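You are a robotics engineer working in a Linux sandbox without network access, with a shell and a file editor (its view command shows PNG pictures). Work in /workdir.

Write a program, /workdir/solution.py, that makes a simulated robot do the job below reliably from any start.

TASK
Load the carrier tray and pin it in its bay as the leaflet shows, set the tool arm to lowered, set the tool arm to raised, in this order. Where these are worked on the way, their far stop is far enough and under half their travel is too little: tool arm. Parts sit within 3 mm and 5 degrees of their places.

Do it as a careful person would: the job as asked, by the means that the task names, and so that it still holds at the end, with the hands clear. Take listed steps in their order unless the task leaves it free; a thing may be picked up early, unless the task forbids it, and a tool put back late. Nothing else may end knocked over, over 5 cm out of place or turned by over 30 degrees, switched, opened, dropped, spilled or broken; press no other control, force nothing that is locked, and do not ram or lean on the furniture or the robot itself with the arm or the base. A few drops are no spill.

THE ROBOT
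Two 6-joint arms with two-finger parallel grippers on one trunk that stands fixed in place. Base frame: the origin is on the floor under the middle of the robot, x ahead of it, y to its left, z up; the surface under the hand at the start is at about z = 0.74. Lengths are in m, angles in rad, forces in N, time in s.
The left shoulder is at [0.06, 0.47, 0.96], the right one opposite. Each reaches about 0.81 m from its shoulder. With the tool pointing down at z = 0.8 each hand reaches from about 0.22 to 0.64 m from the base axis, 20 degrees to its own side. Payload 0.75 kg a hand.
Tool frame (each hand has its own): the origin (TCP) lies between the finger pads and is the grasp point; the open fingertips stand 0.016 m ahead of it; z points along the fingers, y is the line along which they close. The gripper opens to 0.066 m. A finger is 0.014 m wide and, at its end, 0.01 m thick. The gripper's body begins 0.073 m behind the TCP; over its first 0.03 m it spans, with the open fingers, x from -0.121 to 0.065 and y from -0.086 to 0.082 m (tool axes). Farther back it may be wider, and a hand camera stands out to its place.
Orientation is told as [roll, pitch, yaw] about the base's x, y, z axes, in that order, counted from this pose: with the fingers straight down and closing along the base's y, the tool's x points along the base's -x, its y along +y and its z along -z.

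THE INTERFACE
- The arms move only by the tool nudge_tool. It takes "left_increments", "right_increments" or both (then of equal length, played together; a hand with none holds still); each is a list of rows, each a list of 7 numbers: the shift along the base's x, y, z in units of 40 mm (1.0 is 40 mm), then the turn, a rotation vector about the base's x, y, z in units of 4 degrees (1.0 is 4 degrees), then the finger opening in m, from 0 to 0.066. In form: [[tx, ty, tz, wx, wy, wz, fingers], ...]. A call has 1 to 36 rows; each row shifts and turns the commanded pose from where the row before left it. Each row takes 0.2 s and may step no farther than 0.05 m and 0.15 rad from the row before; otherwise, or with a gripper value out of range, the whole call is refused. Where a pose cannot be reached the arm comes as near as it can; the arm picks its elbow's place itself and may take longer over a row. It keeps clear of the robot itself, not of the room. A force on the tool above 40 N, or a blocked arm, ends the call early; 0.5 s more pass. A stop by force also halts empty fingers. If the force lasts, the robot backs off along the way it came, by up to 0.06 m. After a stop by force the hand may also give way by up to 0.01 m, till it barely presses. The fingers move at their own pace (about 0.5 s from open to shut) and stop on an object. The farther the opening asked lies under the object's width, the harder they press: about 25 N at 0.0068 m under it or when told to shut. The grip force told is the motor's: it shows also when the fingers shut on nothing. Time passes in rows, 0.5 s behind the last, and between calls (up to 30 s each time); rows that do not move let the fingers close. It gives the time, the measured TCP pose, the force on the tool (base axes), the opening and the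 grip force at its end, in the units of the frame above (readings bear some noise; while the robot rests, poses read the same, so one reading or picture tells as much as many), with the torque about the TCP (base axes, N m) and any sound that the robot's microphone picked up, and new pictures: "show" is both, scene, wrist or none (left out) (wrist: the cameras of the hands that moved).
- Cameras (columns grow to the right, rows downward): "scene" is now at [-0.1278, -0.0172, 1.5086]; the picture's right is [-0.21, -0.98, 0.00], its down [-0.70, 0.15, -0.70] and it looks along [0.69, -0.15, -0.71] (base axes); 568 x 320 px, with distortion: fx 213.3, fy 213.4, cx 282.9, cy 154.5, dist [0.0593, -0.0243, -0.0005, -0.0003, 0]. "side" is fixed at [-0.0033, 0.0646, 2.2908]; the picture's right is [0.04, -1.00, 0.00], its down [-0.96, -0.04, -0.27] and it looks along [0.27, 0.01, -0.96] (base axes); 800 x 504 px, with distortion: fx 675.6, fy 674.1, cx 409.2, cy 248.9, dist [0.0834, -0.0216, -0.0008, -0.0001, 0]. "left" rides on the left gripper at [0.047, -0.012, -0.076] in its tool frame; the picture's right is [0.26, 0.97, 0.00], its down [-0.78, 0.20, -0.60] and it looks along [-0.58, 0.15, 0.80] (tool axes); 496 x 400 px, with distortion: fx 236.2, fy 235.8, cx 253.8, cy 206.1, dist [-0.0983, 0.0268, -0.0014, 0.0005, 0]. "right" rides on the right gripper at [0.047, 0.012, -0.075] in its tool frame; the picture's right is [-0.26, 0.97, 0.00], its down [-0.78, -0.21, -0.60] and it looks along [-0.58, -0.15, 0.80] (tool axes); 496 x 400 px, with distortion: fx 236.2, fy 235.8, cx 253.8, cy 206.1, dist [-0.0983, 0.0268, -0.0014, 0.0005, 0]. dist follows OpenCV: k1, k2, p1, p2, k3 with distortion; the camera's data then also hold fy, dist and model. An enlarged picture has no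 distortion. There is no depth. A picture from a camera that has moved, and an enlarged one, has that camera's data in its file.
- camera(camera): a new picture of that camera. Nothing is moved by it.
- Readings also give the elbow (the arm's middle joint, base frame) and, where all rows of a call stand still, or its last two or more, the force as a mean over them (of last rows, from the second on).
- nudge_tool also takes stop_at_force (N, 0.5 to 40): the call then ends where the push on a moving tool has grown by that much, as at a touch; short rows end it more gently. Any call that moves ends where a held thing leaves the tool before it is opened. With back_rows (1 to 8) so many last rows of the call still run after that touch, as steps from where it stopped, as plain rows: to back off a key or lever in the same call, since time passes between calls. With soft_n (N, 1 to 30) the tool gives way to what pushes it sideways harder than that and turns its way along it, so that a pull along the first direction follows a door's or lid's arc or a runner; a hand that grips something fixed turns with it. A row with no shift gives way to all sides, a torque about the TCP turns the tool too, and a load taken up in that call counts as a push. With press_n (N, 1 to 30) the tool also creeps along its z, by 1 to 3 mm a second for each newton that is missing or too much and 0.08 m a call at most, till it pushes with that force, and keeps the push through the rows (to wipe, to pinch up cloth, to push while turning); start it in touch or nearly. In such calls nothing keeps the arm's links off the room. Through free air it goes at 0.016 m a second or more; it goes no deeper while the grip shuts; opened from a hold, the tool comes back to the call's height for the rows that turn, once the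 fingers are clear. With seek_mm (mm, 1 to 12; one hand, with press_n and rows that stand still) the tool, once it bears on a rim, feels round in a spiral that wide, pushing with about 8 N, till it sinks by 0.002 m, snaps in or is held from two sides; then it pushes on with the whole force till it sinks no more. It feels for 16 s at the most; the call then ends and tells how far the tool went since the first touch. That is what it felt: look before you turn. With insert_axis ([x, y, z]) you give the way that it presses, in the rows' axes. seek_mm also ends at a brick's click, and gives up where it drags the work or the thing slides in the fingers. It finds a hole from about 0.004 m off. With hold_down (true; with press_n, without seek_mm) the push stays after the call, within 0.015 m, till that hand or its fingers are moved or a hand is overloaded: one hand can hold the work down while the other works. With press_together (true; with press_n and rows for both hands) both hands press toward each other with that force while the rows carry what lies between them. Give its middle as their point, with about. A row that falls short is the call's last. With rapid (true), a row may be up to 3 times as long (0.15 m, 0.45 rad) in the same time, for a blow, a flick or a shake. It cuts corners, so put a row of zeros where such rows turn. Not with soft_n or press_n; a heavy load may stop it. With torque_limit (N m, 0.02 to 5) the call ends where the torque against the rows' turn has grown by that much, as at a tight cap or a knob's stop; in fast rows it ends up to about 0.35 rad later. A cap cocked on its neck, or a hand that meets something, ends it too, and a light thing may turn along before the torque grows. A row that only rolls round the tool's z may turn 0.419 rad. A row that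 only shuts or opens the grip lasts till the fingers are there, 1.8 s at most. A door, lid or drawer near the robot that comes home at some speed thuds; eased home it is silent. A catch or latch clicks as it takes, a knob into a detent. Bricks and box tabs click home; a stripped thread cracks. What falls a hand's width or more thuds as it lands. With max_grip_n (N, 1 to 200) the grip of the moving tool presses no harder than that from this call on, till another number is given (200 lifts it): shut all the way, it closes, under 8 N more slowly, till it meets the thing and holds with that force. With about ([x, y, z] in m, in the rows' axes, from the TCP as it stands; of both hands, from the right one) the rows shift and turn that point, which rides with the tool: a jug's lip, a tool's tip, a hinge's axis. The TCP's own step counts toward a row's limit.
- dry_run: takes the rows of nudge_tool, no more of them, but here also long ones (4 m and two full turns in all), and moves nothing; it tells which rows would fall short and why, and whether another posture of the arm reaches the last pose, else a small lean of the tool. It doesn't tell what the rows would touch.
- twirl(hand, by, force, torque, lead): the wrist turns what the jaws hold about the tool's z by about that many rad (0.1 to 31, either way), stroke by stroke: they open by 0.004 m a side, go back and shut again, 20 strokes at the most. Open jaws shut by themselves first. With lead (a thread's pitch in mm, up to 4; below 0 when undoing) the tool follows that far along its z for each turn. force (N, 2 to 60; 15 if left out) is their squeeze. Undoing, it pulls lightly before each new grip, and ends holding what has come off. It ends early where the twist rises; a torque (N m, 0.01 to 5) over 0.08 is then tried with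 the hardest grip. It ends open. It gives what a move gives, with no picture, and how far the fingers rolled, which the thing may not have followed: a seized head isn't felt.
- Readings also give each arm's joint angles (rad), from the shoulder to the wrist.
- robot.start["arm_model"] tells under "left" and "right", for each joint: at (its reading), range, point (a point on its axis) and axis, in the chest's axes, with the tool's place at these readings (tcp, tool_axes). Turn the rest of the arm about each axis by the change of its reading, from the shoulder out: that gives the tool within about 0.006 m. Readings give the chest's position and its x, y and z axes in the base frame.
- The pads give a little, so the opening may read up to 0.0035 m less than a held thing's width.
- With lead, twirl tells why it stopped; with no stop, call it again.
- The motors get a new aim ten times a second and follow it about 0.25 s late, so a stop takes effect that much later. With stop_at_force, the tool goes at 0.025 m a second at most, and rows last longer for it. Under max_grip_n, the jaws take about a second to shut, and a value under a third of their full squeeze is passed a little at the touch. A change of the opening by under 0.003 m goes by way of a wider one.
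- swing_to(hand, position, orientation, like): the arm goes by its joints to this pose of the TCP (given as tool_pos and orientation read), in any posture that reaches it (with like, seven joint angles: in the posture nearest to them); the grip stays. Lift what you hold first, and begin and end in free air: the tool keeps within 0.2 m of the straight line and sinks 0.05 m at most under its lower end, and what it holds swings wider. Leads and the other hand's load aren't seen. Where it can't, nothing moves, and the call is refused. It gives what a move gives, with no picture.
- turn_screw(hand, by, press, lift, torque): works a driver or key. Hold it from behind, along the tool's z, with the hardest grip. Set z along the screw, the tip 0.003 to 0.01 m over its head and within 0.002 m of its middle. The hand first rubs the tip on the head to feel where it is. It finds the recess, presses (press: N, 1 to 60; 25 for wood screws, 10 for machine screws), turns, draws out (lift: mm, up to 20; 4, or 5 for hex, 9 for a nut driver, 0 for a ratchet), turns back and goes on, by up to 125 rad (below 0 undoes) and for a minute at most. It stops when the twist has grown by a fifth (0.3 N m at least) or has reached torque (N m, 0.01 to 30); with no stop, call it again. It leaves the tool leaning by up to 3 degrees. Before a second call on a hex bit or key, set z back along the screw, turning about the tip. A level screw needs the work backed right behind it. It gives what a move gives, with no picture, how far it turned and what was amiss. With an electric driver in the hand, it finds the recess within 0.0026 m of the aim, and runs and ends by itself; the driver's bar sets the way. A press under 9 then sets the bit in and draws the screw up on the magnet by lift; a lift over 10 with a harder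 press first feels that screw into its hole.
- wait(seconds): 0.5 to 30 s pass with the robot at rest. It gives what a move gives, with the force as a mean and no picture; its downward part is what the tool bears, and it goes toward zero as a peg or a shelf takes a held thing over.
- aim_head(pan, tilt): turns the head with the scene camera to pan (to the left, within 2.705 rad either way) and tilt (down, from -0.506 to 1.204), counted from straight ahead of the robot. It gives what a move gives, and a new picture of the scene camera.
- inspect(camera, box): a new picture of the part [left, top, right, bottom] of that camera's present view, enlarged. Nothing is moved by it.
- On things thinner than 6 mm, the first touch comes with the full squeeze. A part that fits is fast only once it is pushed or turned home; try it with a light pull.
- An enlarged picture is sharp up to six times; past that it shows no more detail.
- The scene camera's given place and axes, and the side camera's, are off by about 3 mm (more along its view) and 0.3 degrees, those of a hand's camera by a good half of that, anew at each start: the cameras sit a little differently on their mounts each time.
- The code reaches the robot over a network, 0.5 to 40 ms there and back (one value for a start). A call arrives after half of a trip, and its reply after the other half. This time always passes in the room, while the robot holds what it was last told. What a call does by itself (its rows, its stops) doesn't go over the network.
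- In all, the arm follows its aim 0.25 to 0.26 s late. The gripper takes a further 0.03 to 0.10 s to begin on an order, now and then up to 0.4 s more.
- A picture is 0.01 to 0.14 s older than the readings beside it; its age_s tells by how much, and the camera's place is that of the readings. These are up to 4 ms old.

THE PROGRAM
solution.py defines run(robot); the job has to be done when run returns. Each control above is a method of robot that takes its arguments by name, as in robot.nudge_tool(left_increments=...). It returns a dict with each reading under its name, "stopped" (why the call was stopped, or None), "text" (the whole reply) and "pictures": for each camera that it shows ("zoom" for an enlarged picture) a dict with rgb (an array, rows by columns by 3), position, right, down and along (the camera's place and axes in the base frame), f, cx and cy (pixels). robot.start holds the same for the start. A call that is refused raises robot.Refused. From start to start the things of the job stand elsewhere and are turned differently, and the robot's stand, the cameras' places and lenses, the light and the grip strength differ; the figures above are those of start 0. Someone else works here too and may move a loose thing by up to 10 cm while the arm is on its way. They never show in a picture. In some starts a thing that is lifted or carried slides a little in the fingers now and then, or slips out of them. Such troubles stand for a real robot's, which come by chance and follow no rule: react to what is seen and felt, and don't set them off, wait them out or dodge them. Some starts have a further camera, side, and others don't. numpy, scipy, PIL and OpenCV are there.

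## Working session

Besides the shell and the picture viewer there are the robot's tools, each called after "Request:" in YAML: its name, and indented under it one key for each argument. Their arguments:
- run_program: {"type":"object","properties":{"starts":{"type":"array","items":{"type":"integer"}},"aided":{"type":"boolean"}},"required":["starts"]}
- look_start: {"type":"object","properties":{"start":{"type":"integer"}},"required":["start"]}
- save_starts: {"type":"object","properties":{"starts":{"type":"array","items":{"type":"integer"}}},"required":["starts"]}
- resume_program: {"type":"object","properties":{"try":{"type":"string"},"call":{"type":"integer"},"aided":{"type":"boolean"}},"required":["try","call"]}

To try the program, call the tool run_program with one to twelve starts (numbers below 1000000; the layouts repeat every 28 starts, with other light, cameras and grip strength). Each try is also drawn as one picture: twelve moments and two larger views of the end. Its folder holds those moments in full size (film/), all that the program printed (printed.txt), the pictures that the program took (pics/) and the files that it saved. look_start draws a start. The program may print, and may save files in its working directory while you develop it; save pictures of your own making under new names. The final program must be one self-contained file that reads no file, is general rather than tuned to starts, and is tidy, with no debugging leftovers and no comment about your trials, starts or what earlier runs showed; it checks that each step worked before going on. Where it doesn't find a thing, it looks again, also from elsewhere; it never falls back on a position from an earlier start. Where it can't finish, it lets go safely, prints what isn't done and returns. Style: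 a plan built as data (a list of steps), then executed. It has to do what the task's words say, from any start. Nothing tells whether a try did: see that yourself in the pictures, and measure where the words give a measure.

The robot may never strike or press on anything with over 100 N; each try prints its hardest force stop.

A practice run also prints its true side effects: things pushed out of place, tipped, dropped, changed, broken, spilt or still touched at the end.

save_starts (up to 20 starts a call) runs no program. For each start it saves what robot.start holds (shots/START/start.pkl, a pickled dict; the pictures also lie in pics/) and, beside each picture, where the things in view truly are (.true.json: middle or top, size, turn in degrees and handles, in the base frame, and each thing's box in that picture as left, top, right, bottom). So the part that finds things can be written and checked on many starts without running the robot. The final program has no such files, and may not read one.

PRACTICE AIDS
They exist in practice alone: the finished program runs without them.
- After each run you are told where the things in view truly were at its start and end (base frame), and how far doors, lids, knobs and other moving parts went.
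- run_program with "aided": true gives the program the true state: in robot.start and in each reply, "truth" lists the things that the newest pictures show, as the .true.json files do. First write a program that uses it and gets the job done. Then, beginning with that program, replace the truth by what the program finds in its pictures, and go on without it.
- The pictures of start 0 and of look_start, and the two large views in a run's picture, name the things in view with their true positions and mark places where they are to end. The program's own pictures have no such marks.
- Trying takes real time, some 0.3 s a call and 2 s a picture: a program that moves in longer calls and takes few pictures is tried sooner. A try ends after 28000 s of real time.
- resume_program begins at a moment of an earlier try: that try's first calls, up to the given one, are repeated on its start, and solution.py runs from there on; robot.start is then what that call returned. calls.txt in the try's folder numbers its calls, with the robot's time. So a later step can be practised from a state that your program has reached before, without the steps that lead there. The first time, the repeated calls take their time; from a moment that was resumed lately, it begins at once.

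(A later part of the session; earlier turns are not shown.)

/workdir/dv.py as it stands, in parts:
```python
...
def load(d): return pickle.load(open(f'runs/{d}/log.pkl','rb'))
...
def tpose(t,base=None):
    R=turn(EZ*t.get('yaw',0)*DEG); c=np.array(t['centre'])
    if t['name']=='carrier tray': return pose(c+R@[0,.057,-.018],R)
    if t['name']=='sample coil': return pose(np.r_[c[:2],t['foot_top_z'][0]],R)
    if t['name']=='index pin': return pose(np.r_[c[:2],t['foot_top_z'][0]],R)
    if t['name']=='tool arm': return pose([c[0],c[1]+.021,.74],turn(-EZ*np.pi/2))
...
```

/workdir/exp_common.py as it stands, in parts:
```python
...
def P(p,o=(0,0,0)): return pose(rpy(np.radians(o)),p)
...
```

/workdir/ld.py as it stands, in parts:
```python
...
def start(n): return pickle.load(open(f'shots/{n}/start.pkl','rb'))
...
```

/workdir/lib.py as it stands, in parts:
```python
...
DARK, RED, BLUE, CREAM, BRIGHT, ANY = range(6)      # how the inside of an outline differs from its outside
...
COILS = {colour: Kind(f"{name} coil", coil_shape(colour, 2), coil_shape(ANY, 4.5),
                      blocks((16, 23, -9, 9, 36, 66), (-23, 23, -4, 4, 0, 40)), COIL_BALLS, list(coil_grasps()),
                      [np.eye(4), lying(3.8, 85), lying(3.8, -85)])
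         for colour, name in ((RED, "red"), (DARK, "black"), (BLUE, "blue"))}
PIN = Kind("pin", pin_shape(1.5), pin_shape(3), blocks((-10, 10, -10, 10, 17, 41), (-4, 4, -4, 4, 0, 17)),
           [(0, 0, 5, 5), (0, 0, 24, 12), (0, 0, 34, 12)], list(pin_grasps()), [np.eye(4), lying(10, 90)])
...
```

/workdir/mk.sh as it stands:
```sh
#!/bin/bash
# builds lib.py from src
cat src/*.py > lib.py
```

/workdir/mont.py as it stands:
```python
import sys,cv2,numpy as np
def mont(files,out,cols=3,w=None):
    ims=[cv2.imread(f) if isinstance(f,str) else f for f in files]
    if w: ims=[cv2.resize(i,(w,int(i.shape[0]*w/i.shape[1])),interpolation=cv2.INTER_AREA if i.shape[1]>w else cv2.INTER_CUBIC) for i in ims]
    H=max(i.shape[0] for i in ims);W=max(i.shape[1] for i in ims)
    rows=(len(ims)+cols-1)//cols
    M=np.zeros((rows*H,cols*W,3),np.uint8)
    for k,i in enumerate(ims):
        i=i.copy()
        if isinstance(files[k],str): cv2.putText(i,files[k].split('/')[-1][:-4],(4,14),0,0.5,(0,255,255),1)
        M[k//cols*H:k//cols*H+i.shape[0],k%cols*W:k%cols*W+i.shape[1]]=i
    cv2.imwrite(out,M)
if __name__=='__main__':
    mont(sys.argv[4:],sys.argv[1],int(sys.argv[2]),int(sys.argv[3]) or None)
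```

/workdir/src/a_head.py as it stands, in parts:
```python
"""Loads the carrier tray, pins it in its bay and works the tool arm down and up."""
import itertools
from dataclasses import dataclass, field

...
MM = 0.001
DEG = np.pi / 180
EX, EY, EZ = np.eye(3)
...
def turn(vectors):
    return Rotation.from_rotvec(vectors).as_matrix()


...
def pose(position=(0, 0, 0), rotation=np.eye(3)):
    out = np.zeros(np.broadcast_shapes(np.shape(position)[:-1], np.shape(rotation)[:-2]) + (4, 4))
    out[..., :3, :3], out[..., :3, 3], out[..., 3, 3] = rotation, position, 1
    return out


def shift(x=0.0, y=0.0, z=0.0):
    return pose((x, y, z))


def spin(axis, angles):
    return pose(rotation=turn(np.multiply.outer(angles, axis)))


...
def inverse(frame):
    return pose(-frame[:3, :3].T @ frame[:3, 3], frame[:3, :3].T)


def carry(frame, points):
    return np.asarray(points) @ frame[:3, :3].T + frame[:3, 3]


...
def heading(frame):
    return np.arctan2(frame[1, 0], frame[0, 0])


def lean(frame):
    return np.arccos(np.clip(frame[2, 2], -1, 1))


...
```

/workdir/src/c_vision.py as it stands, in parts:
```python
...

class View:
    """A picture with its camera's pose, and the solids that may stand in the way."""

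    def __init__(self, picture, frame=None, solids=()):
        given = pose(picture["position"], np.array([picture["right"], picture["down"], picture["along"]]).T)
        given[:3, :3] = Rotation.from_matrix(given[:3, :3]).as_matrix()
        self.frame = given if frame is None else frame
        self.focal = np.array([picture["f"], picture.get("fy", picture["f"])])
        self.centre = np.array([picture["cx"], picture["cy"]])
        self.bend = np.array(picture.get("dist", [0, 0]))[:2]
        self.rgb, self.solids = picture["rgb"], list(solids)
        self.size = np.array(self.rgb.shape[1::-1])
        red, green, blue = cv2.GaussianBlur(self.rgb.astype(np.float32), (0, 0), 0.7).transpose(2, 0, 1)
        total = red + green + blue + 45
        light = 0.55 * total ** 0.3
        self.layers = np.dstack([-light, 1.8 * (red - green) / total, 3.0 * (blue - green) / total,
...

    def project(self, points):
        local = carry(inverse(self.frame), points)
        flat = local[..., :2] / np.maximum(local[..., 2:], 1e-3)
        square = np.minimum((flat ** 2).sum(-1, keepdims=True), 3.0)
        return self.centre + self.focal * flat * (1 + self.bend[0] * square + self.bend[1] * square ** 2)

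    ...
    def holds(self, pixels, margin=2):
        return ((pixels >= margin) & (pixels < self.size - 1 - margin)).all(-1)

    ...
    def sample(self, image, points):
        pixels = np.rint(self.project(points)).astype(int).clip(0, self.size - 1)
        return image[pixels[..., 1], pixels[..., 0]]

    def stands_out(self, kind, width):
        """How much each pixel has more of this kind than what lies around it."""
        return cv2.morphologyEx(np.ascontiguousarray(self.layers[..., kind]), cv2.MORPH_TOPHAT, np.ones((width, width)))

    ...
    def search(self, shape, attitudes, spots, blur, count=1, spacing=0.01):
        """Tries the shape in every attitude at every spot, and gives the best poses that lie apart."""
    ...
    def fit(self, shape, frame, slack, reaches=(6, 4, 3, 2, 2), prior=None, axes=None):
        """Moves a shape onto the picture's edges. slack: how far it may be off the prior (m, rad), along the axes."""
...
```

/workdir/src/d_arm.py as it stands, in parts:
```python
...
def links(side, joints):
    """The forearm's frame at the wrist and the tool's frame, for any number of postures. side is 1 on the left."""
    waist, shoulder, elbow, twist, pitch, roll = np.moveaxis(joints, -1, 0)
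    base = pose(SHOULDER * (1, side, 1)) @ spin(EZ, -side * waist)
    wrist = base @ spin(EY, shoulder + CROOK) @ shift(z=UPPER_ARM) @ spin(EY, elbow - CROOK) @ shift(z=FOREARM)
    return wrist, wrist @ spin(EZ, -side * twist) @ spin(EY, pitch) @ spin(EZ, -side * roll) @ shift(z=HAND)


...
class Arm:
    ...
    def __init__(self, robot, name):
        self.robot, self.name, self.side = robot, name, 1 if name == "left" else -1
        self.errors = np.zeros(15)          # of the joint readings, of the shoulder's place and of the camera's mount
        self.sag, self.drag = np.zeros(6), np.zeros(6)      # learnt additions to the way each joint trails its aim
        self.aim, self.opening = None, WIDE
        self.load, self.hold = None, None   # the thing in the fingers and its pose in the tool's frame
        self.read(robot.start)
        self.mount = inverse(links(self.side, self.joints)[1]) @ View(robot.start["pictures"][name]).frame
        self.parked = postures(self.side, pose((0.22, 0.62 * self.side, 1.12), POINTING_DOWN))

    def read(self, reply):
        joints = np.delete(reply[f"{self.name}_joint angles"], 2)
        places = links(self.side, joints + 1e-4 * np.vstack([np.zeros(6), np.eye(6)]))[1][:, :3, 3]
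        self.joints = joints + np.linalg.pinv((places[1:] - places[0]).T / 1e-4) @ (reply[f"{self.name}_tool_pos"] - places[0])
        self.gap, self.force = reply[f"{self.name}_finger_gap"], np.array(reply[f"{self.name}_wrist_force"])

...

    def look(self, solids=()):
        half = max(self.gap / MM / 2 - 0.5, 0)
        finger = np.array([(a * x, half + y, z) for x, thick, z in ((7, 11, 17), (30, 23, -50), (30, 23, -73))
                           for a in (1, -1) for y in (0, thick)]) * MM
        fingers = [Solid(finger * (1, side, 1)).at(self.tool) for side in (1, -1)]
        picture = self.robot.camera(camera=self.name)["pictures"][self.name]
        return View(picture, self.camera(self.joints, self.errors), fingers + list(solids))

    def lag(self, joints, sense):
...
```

View /workdir/pics/m.png

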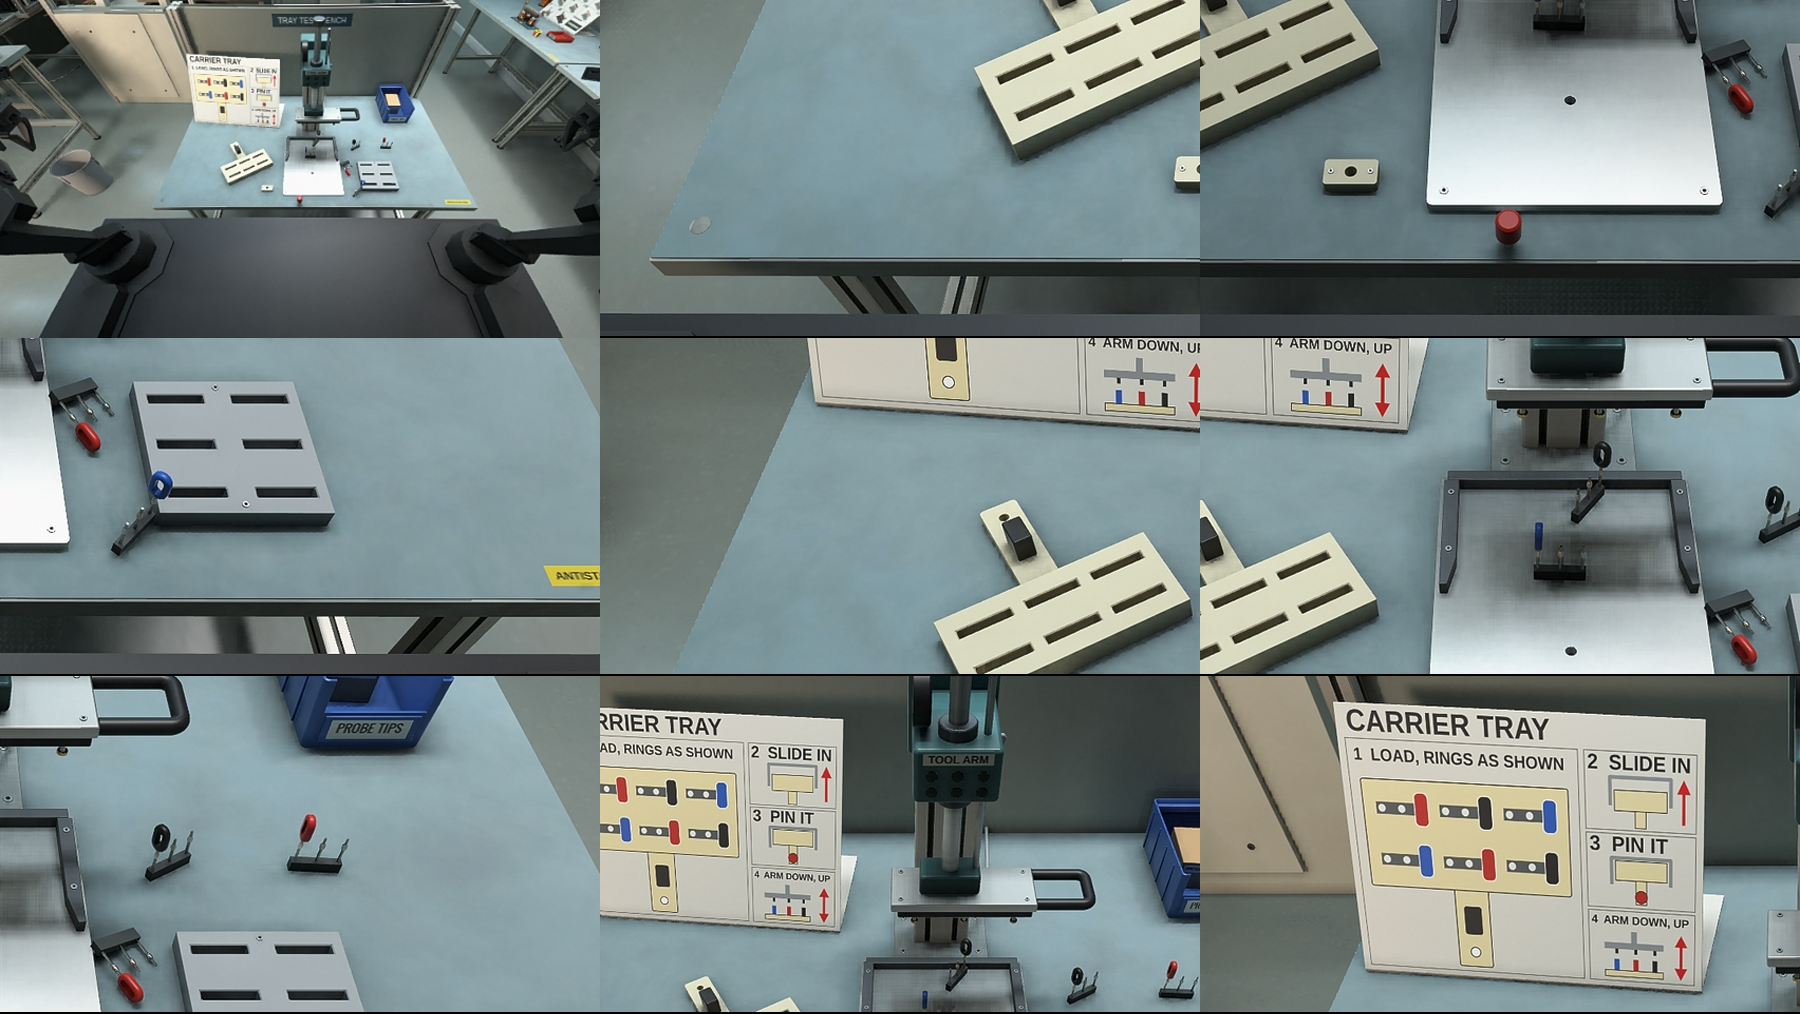

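```bash
cd /workdir; python3 - <<'E'
import re
p='src/c_vision.py'; s=open(p).read()
s=s.replace('''class View:
    """A picture with its camera's pose, and the solids that may stand in the way."""

    def __init__(self, picture, frame=None, solids=()):
        given = pose(picture["position"], np.array([picture["right"], picture["down"], picture["along"]]).T)
        given[:3, :3] = Rotation.from_matrix(given[:3, :3]).as_matrix()
        self.frame = given if frame is None else frame
''','''def frame_of(picture):
    """The camera's pose as it is told with a picture."""
    axes = np.array([picture["right"], picture["down"], picture["along"]]).T
    return pose(picture["position"], Rotation.from_matrix(axes).as_matrix())


class View:
    """A picture with its camera's pose, and the solids that may stand in the way."""

    def __init__(self, picture, frame, solids=()):
        self.frame = frame
''')
s=s.replace('''    def project(self, points):''','''    def among(self, solids):
        view = copy.copy(self)
        view.solids = self.solids + solids
        return view

    def box_round(self, points, least):
        """The part of the picture, at least so wide, that holds these points."""
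        pixels = self.project(points)
        half = self.size / 2 * np.clip((np.ptp(pixels, axis=0) / self.size).max(), least / self.size[0], 1)
        centre = ((pixels.min(0) + pixels.max(0)) / 2).clip(half, self.size - half)
        return np.r_[centre - half, centre + half].round().astype(int).tolist()

    def project(self, points):''')
open(p,'w').write(s)
p='src/a_head.py'; s=open(p).read()
s=s.replace('import itertools\n','import copy\nimport itertools\n')
s+='''

def grid(xs, ys, step, z=0.0):
    return np.array(list(itertools.product(np.arange(*xs, step), np.arange(*ys, step), [z])))


def levelled(frame, z):
    return shift(*frame[:2, 3], z) @ spin(EZ, heading(frame))
'''
open(p,'w').write(s)
p='src/d_arm.py'; s=open(p).read()
s=s.replace('''        self.mount = inverse(links(self.side, self.joints)[1]) @ View(robot.start["pictures"][name]).frame
''','''        self.lens = robot.start["pictures"][name]
        self.mount = inverse(links(self.side, self.joints)[1]) @ frame_of(self.lens)
''')
s=s.replace('''    def look(self, solids=()):
        half''','''    def look(self, points=None):
        """A picture of the hand's camera, enlarged round these points if there are any."""
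        half''')
s=s.replace('''        picture = self.robot.camera(camera=self.name)["pictures"][self.name]
        return View(picture, self.camera(self.joints, self.errors), fingers + list(solids))
''','''        camera = self.camera(self.joints, self.errors)
        if points is None:
            return View(self.robot.camera(camera=self.name)["pictures"][self.name], camera, fingers)
        picture = self.robot.inspect(camera=self.name, box=View(self.lens, camera).box_round(points, 160))["pictures"]["zoom"]
        aside = inverse(self.camera(self.joints, np.zeros(15))) @ frame_of(picture)
        return View(picture, camera @ pose(rotation=aside[:3, :3]), fingers)
''')
s+='''

class Head:
    """The scene camera."""

    def __init__(self, robot):
        self.robot, self.errors = robot, np.zeros(6)
        self.told = self.overview = None

    def camera(self, told, errors):
        return pose(told[:3, 3] + errors[:3], turn(errors[3:]) @ told[:3, :3])

    def view(self, picture):
        self.told = frame_of(picture)
        return View(picture, self.camera(self.told, self.errors))

    def aim(self, pan):
        self.overview = self.view(self.robot.aim_head(pan=pan, tilt=0.9)["pictures"]["scene"])

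    def look(self, points):
        return self.view(self.robot.inspect(camera="scene", box=self.overview.box_round(points, 96))["pictures"]["zoom"])
'''
open(p,'w').write(s)
E
cat > t15.py <<'E'
from dv import *
import time,sys
def V(p): return View(p,frame_of(p))
def attitudes(rest,anchor,yaws): return spin(EZ,yaws)@pose(-carry(rest,anchor)*(1,1,0))@rest
ring=np.array([(19.6,y,50.9+z) for y,z in [(5.5,0),(5.5,4),(5.5,-4),(-5.5,0),(-5.5,4),(-5.5,-4),(0,11.3),(3.9,9.7),(-3.9,9.7),(0,-11.3)]])*MM
LEVEL=(.01,.01,.002,.03,.03,.2)
for n in (0,1,2,7,8,9):
    L=load(f'006_start{n}'); P=[e for e in L if e['kind']=='pic']; T={(t['name'],tuple(t['centre'])):t for e in P for t in e['truth'] or []}; T=list(T.values())
    B=tpose([t for t in T if t['name']=='tool arm'][0]); found=[]; t0=time.time(); cnt=0
    G=grid((.2,.72),(-.62,.6),.0025,.74); l=carry(inverse(B),G); G[:,2]+=.01*((abs(l[:,0])<.119)&(l[:,1]>-.248)&(l[:,1]<.062))
    for e in P[1:7]:
        v=V(e['pic']); S=G[v.holds(v.project(G))]
        for kind,anchor,layer,width,thr in ((COILS[DARK],np.array([0,0,.006]),DARK,17,.25),(PIN,np.array([0,0,.031]),RED,41,.25)):
            im=cv2.GaussianBlur(v.stands_out(layer,width),(0,0),1.5)
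            for rest in kind.rests:
                s=S[v.sample(im,S+EZ*carry(rest,anchor)[2])>thr]; cnt+=len(s)
                for f in v.search(kind.sketch,attitudes(rest,anchor,np.arange(0,360,8)*DEG),s,1.2,5,.015):
                    m=v.fit(kind.sketch,f,LEVEL,(3,2))
                    col=np.median(v.sample(v.layers,carry(m.frame,ring)),0)
                    k=kind if kind is PIN else COILS[RED if col[RED]>.2 else BLUE if col[BLUE]>.25 else DARK]
                    m=v.fit(k.shape,m.frame,LEVEL,(2,2),prior=f)
                    found.append((m.score*min(1,m.seen/.9),k,m,col))
    found.sort(key=lambda f:-f[0]); kept=[]
    for f in found:
        if all(np.linalg.norm(carry(f[2].frame,f[1].shape.middle)-carry(g[2].frame,g[1].shape.middle))>.025 for g in kept): kept.append(f)
    print(n,round(time.time()-t0,1),cnt)
    for sc,k,m,col in kept[:10]:
        c=carry(m.frame,[0,0,.033 if k is not PIN else .0205]); t=min(T,key=lambda t:np.linalg.norm(c-t['centre']))
        print('  ',k.name,round(sc,2),round(m.seen,2),col[:3],'lean',round(lean(m.frame)/DEG),t['name'],(c-t['centre'])*1000,round((heading(m.frame)/DEG-t.get('yaw',0)+180)%360-180),t.get('tilt'))
E
./mk.sh; timeout 500 python3 t15.py
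```

```text
0 14.8 35622
   black coil 0.91 1.01 [-2.25 -0.02 -0.02] lean 1 sample coil [ 1.6   5.24 -0.83] 0 0
   blue coil 0.88 1.0 [-2.47 -0.16  0.5 ] lean 2 sample coil [ 1.54  5.85 -0.67] -1 0
   black coil 0.86 1.0 [-2.13 -0.04 -0.02] lean 1 sample coil [ 1.09  5.91 -0.51] 0 0
   red coil 0.86 1.0 [-2.61  0.56 -0.05] lean 1 sample coil [ 0.7   8.52 -0.55] 1 0
   blue coil 0.82 0.99 [-2.43 -0.15  0.49] lean 1 sample coil [ 1.44  4.74 -0.42] -1 0
   red coil 0.78 1.0 [-2.57  0.46 -0.1 ] lean 1 sample coil [ 2.27  5.57 -0.23] 1 0
   pin 0.77 1.0 [-2.6   0.36 -0.05] lean 1 index pin [ 2.4   4.87 -0.15] -13 0
   black coil 0.59 1.0 [-2.54 -0.05 -0.03] lean 85 sample coil [ 55.11   2.5  -26.31] 54 0
   black coil 0.59 1.0 [-2.5  -0.04 -0.02] lean 85 sample coil [ 22.73   5.09 -26.75] 7 0
   black coil 0.54 1.0 [-2.78 -0.08 -0.03] lean 85 sample coil [352.58 -22.75 -26.4 ] -113 0
1 13.5 32605
   blue coil 0.92 1.0 [-2.75 -0.18  0.59] lean 1 sample coil [ 2.79 -9.22  0.71] 0 0
   blue coil 0.88 1.0 [-2.6  -0.19  0.62] lean 2 sample coil [ 1.62 -8.24  1.03] -1 0
   red coil 0.87 1.0 [-2.5   0.53 -0.04] lean 1 sample coil [ 1.97 -7.07 -0.46] -1 0
   black coil 0.85 1.0 [-2.39 -0.06  0.03] lean 1 sample coil [ 2.88 -8.99  0.79] 1 0
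   red coil 0.76 1.0 [-2.6   0.47 -0.02] lean 2 sample coil [ 3.85 -8.45  0.69] 0 0
   pin 0.73 1.0 [-4.08 -0.02  0.  ] lean 2 index pin [-2.11 -6.74  9.93] 104 0
   black coil 0.64 1.0 [-2.86 -0.11  0.03] lean 84 sample coil [ 224.25 -147.43  -26.37] 106 0
   pin 0.62 1.0 [-3.27 -0.1   0.05] lean 90 index pin [  3.45  -5.43 -10.11] -35 0
   black coil 0.59 1.0 [-2.56 -0.05 -0.01] lean 1 sample coil [-1.45 -4.62  0.13] -13 0
   black coil 0.57 1.0 [-3.16 -0.11  0.06] lean 85 sample coil [113.03 240.22 -26.15] -180 0
2 14.0 40455
   black coil 0.91 1.0 [-2.28 -0.07  0.02] lean 1 sample coil [ 3.48 -8.28 -0.03] 0 0
   red coil 0.87 1.0 [-2.65  0.53 -0.01] lean 1 sample coil [ 2.96 -9.59 -0.01] 1 0
   blue coil 0.86 1.0 [-2.63 -0.15  0.52] lean 0 sample coil [ 3.03 -6.33 -0.33] 0 0
   black coil 0.85 1.0 [-2.3  -0.04  0.01] lean 1 sample coil [ 2.99 -7.7   0.84] 0 0
   blue coil 0.85 1.0 [-2.77 -0.16  0.54] lean 85 sample coil [ 31.19  -7.79 -26.67] -1 0
   blue coil 0.77 1.0 [-2.71 -0.17  0.55] lean 2 sample coil [ 0.98 -7.96  0.83] -1 0
   pin 0.75 0.99 [-2.78  0.26 -0.02] lean 1 index pin [ 2.71 -5.75  0.19] 146 0
   black coil 0.63 0.99 [-3.25 -0.05  0.01] lean 85 sample coil [ -1.67 -63.97 -26.5 ] -56 0
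   black coil 0.6 1.0 [-2.96 -0.09  0.02] lean 85 carrier tray [-100.94   26.41  -10.99] 0 0
   black coil 0.57 1.0 [-1.96 -0.03 -0.08] lean 85 sample coil [111.89   9.28 -35.91] -59 0
7 12.0 36401
   red coil 0.9 1.0 [-2.28  0.5  -0.08] lean 1 sample coil [-0.55 -2.38 -0.25] 0 0
   black coil 0.89 1.0 [-2.13 -0.01 -0.05] lean 2 sample coil [-0.23 -4.67  0.32] 0 0
   black coil 0.87 1.0 [-2.15  0.01 -0.06] lean 1 sample coil [-0.72 -2.86  0.43] 0 0
   blue coil 0.84 1.0 [-2.44 -0.15  0.52] lean 2 sample coil [ 0.08 -3.28  0.41] 1 0
   red coil 0.84 1.0 [-2.46  0.53 -0.07] lean 2 sample coil [-0.27 -2.71  0.76] 0 0
   pin 0.82 1.0 [-3.16 -0.06 -0.04] lean 1 index pin [-0.11 -1.9  -0.18] 81 0
   blue coil 0.76 0.93 [-2.2  -0.13  0.43] lean 85 sample coil [-0.24 -2.44 -0.32] 0 84
   black coil 0.63 1.0 [-2.72  0.   -0.07] lean 85 sample coil [ 55.02 -85.45 -26.53] 61 0
   black coil 0.58 1.0 [-2.74 -0.05 -0.04] lean 85 carrier tray [-102.59   37.9   -11.03] 91 0
   black coil 0.58 1.0 [-2.74 -0.05 -0.05] lean 1 index pin [75.49 88.58 13.22] -68 0
8 11.5 34183
   blue coil 0.93 0.99 [-2.76 -0.16  0.54] lean 0 sample coil [ 0.9  -3.58 -0.49] -1 0
   black coil 0.91 1.0 [-2.35 -0.03 -0.01] lean 2 sample coil [ 0.99 -4.83 -0.08] 0 0
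   blue coil 0.89 1.0 [-2.91 -0.17  0.57] lean 85 sample coil [ 28.17  -9.41 -25.98] -7 0
   black coil 0.88 1.01 [-2.2  -0.01 -0.03] lean 1 sample coil [-0.16 -2.64  0.48] 0 0
   red coil 0.84 1.0 [-2.28  0.53 -0.06] lean 2 sample coil [ 0.05 -3.34 -0.02] 0 0
   red coil 0.84 1.0 [-2.36  0.5  -0.06] lean 2 sample coil [ 0.03 -2.55  0.4 ] 0 0
   pin 0.72 1.0 [-3.24 -0.02 -0.03] lean 90 index pin [-1.   -3.67 -0.09] -177 90
   blue coil 0.71 1.0 [-2.57 -0.12  0.45] lean 1 sample coil [ 0.65 -3.39 -0.17] -1 0
   black coil 0.61 1.0 [-3.08 -0.02 -0.02] lean 85 sample coil [ 89.59 -25.83 -26.34] 90 0
   black coil 0.57 1.0 [-1.83  0.   -0.04] lean 85 sample coil [ 46.89 118.03 -26.06] 2 0
9 10.9 27477
   red coil 0.88 1.0 [-2.77  0.48 -0.02] lean 1 sample coil [-4.42  0.51 -0.94] 0 0
   black coil 0.88 1.0 [-2.28 -0.05  0.01] lean 2 sample coil [-4.58  0.95 -0.66] 0 0
   blue coil 0.87 1.0 [-2.89 -0.18  0.6 ] lean 1 sample coil [-3.64  0.44 -0.71] 0 0
   blue coil 0.84 1.0 [-2.64 -0.18  0.66] lean 2 sample coil [-3.61  0.57 -0.32] 0 0
   red coil 0.74 1.0 [-2.45  0.41 -0.03] lean 2 sample coil [-4.41  1.4  -0.03] 0 0
   pin 0.72 1.0 [-3.22 -0.1   0.02] lean 91 index pin [-5.25 -0.64 -0.34] -2 90
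   black coil 0.69 1.0 [-2.11 -0.03  0.  ] lean 1 sample coil [-4.81  0.71  0.43] 0 0
   black coil 0.68 1.0 [-1.81 -0.02 -0.02] lean 85 sample coil [178.47   9.28 -36.52] 82 0
   black coil 0.64 1.0 [-1.79 -0.02 -0.01] lean 85 index pin [  85.18 -172.47   -2.81] -68 90
   red coil 0.64 1.0 [-3.09  0.58 -0.04] lean 85 sample coil [ 11.96 -12.02 -26.2 ] -10 0
```

```bash
cd /workdir; cat > t16.py <<'E'
from dv import *
def V(p): return View(p,frame_of(p))
LEVEL=(.01,.01,.002,.03,.03,.2)
ims=[]
for n,sel in ((2,lambda t:t.get('tilt',0)>20 or abs(t['centre'][2]-.783)<.002),(8,lambda t:abs(t['centre'][2]-.783)<.002),(1,lambda t:True),(9,lambda t:True)):
    L=load(f'006_start{n}'); P=[e for e in L if e['kind']=='pic']; T={(t['name'],tuple(t['centre'])):t for e in P for t in e['truth'] or []}; T=list(T.values())
    for t in T:
        if t['name']=='sample coil' and sel(t):
            vs=[V(e['pic']) for e in P[1:7]]; v=min(vs,key=lambda v:np.abs((v.project(np.array(t['centre']))-v.size/2)/v.size).max())
            c=v.project(np.array(t['centre'])); 
            im=cv2.getRectSubPix(v.rgb,(110,110),tuple(map(float,c)))[...,::-1]; im=cv2.resize((255*(im/255)**.7).astype(np.uint8),None,fx=3,fy=3,interpolation=cv2.INTER_CUBIC)
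            cv2.putText(im,f"{n} {t['centre']} {t['yaw']} {t['tilt']}",(3,12),0,.4,(0,255,255),1); ims.append(im)
print(len(ims)); mont(ims[:18],'pics/m.png',6,300)
E
rm -f pics/m.png; timeout 100 python3 t16.py
```

```text
19
```

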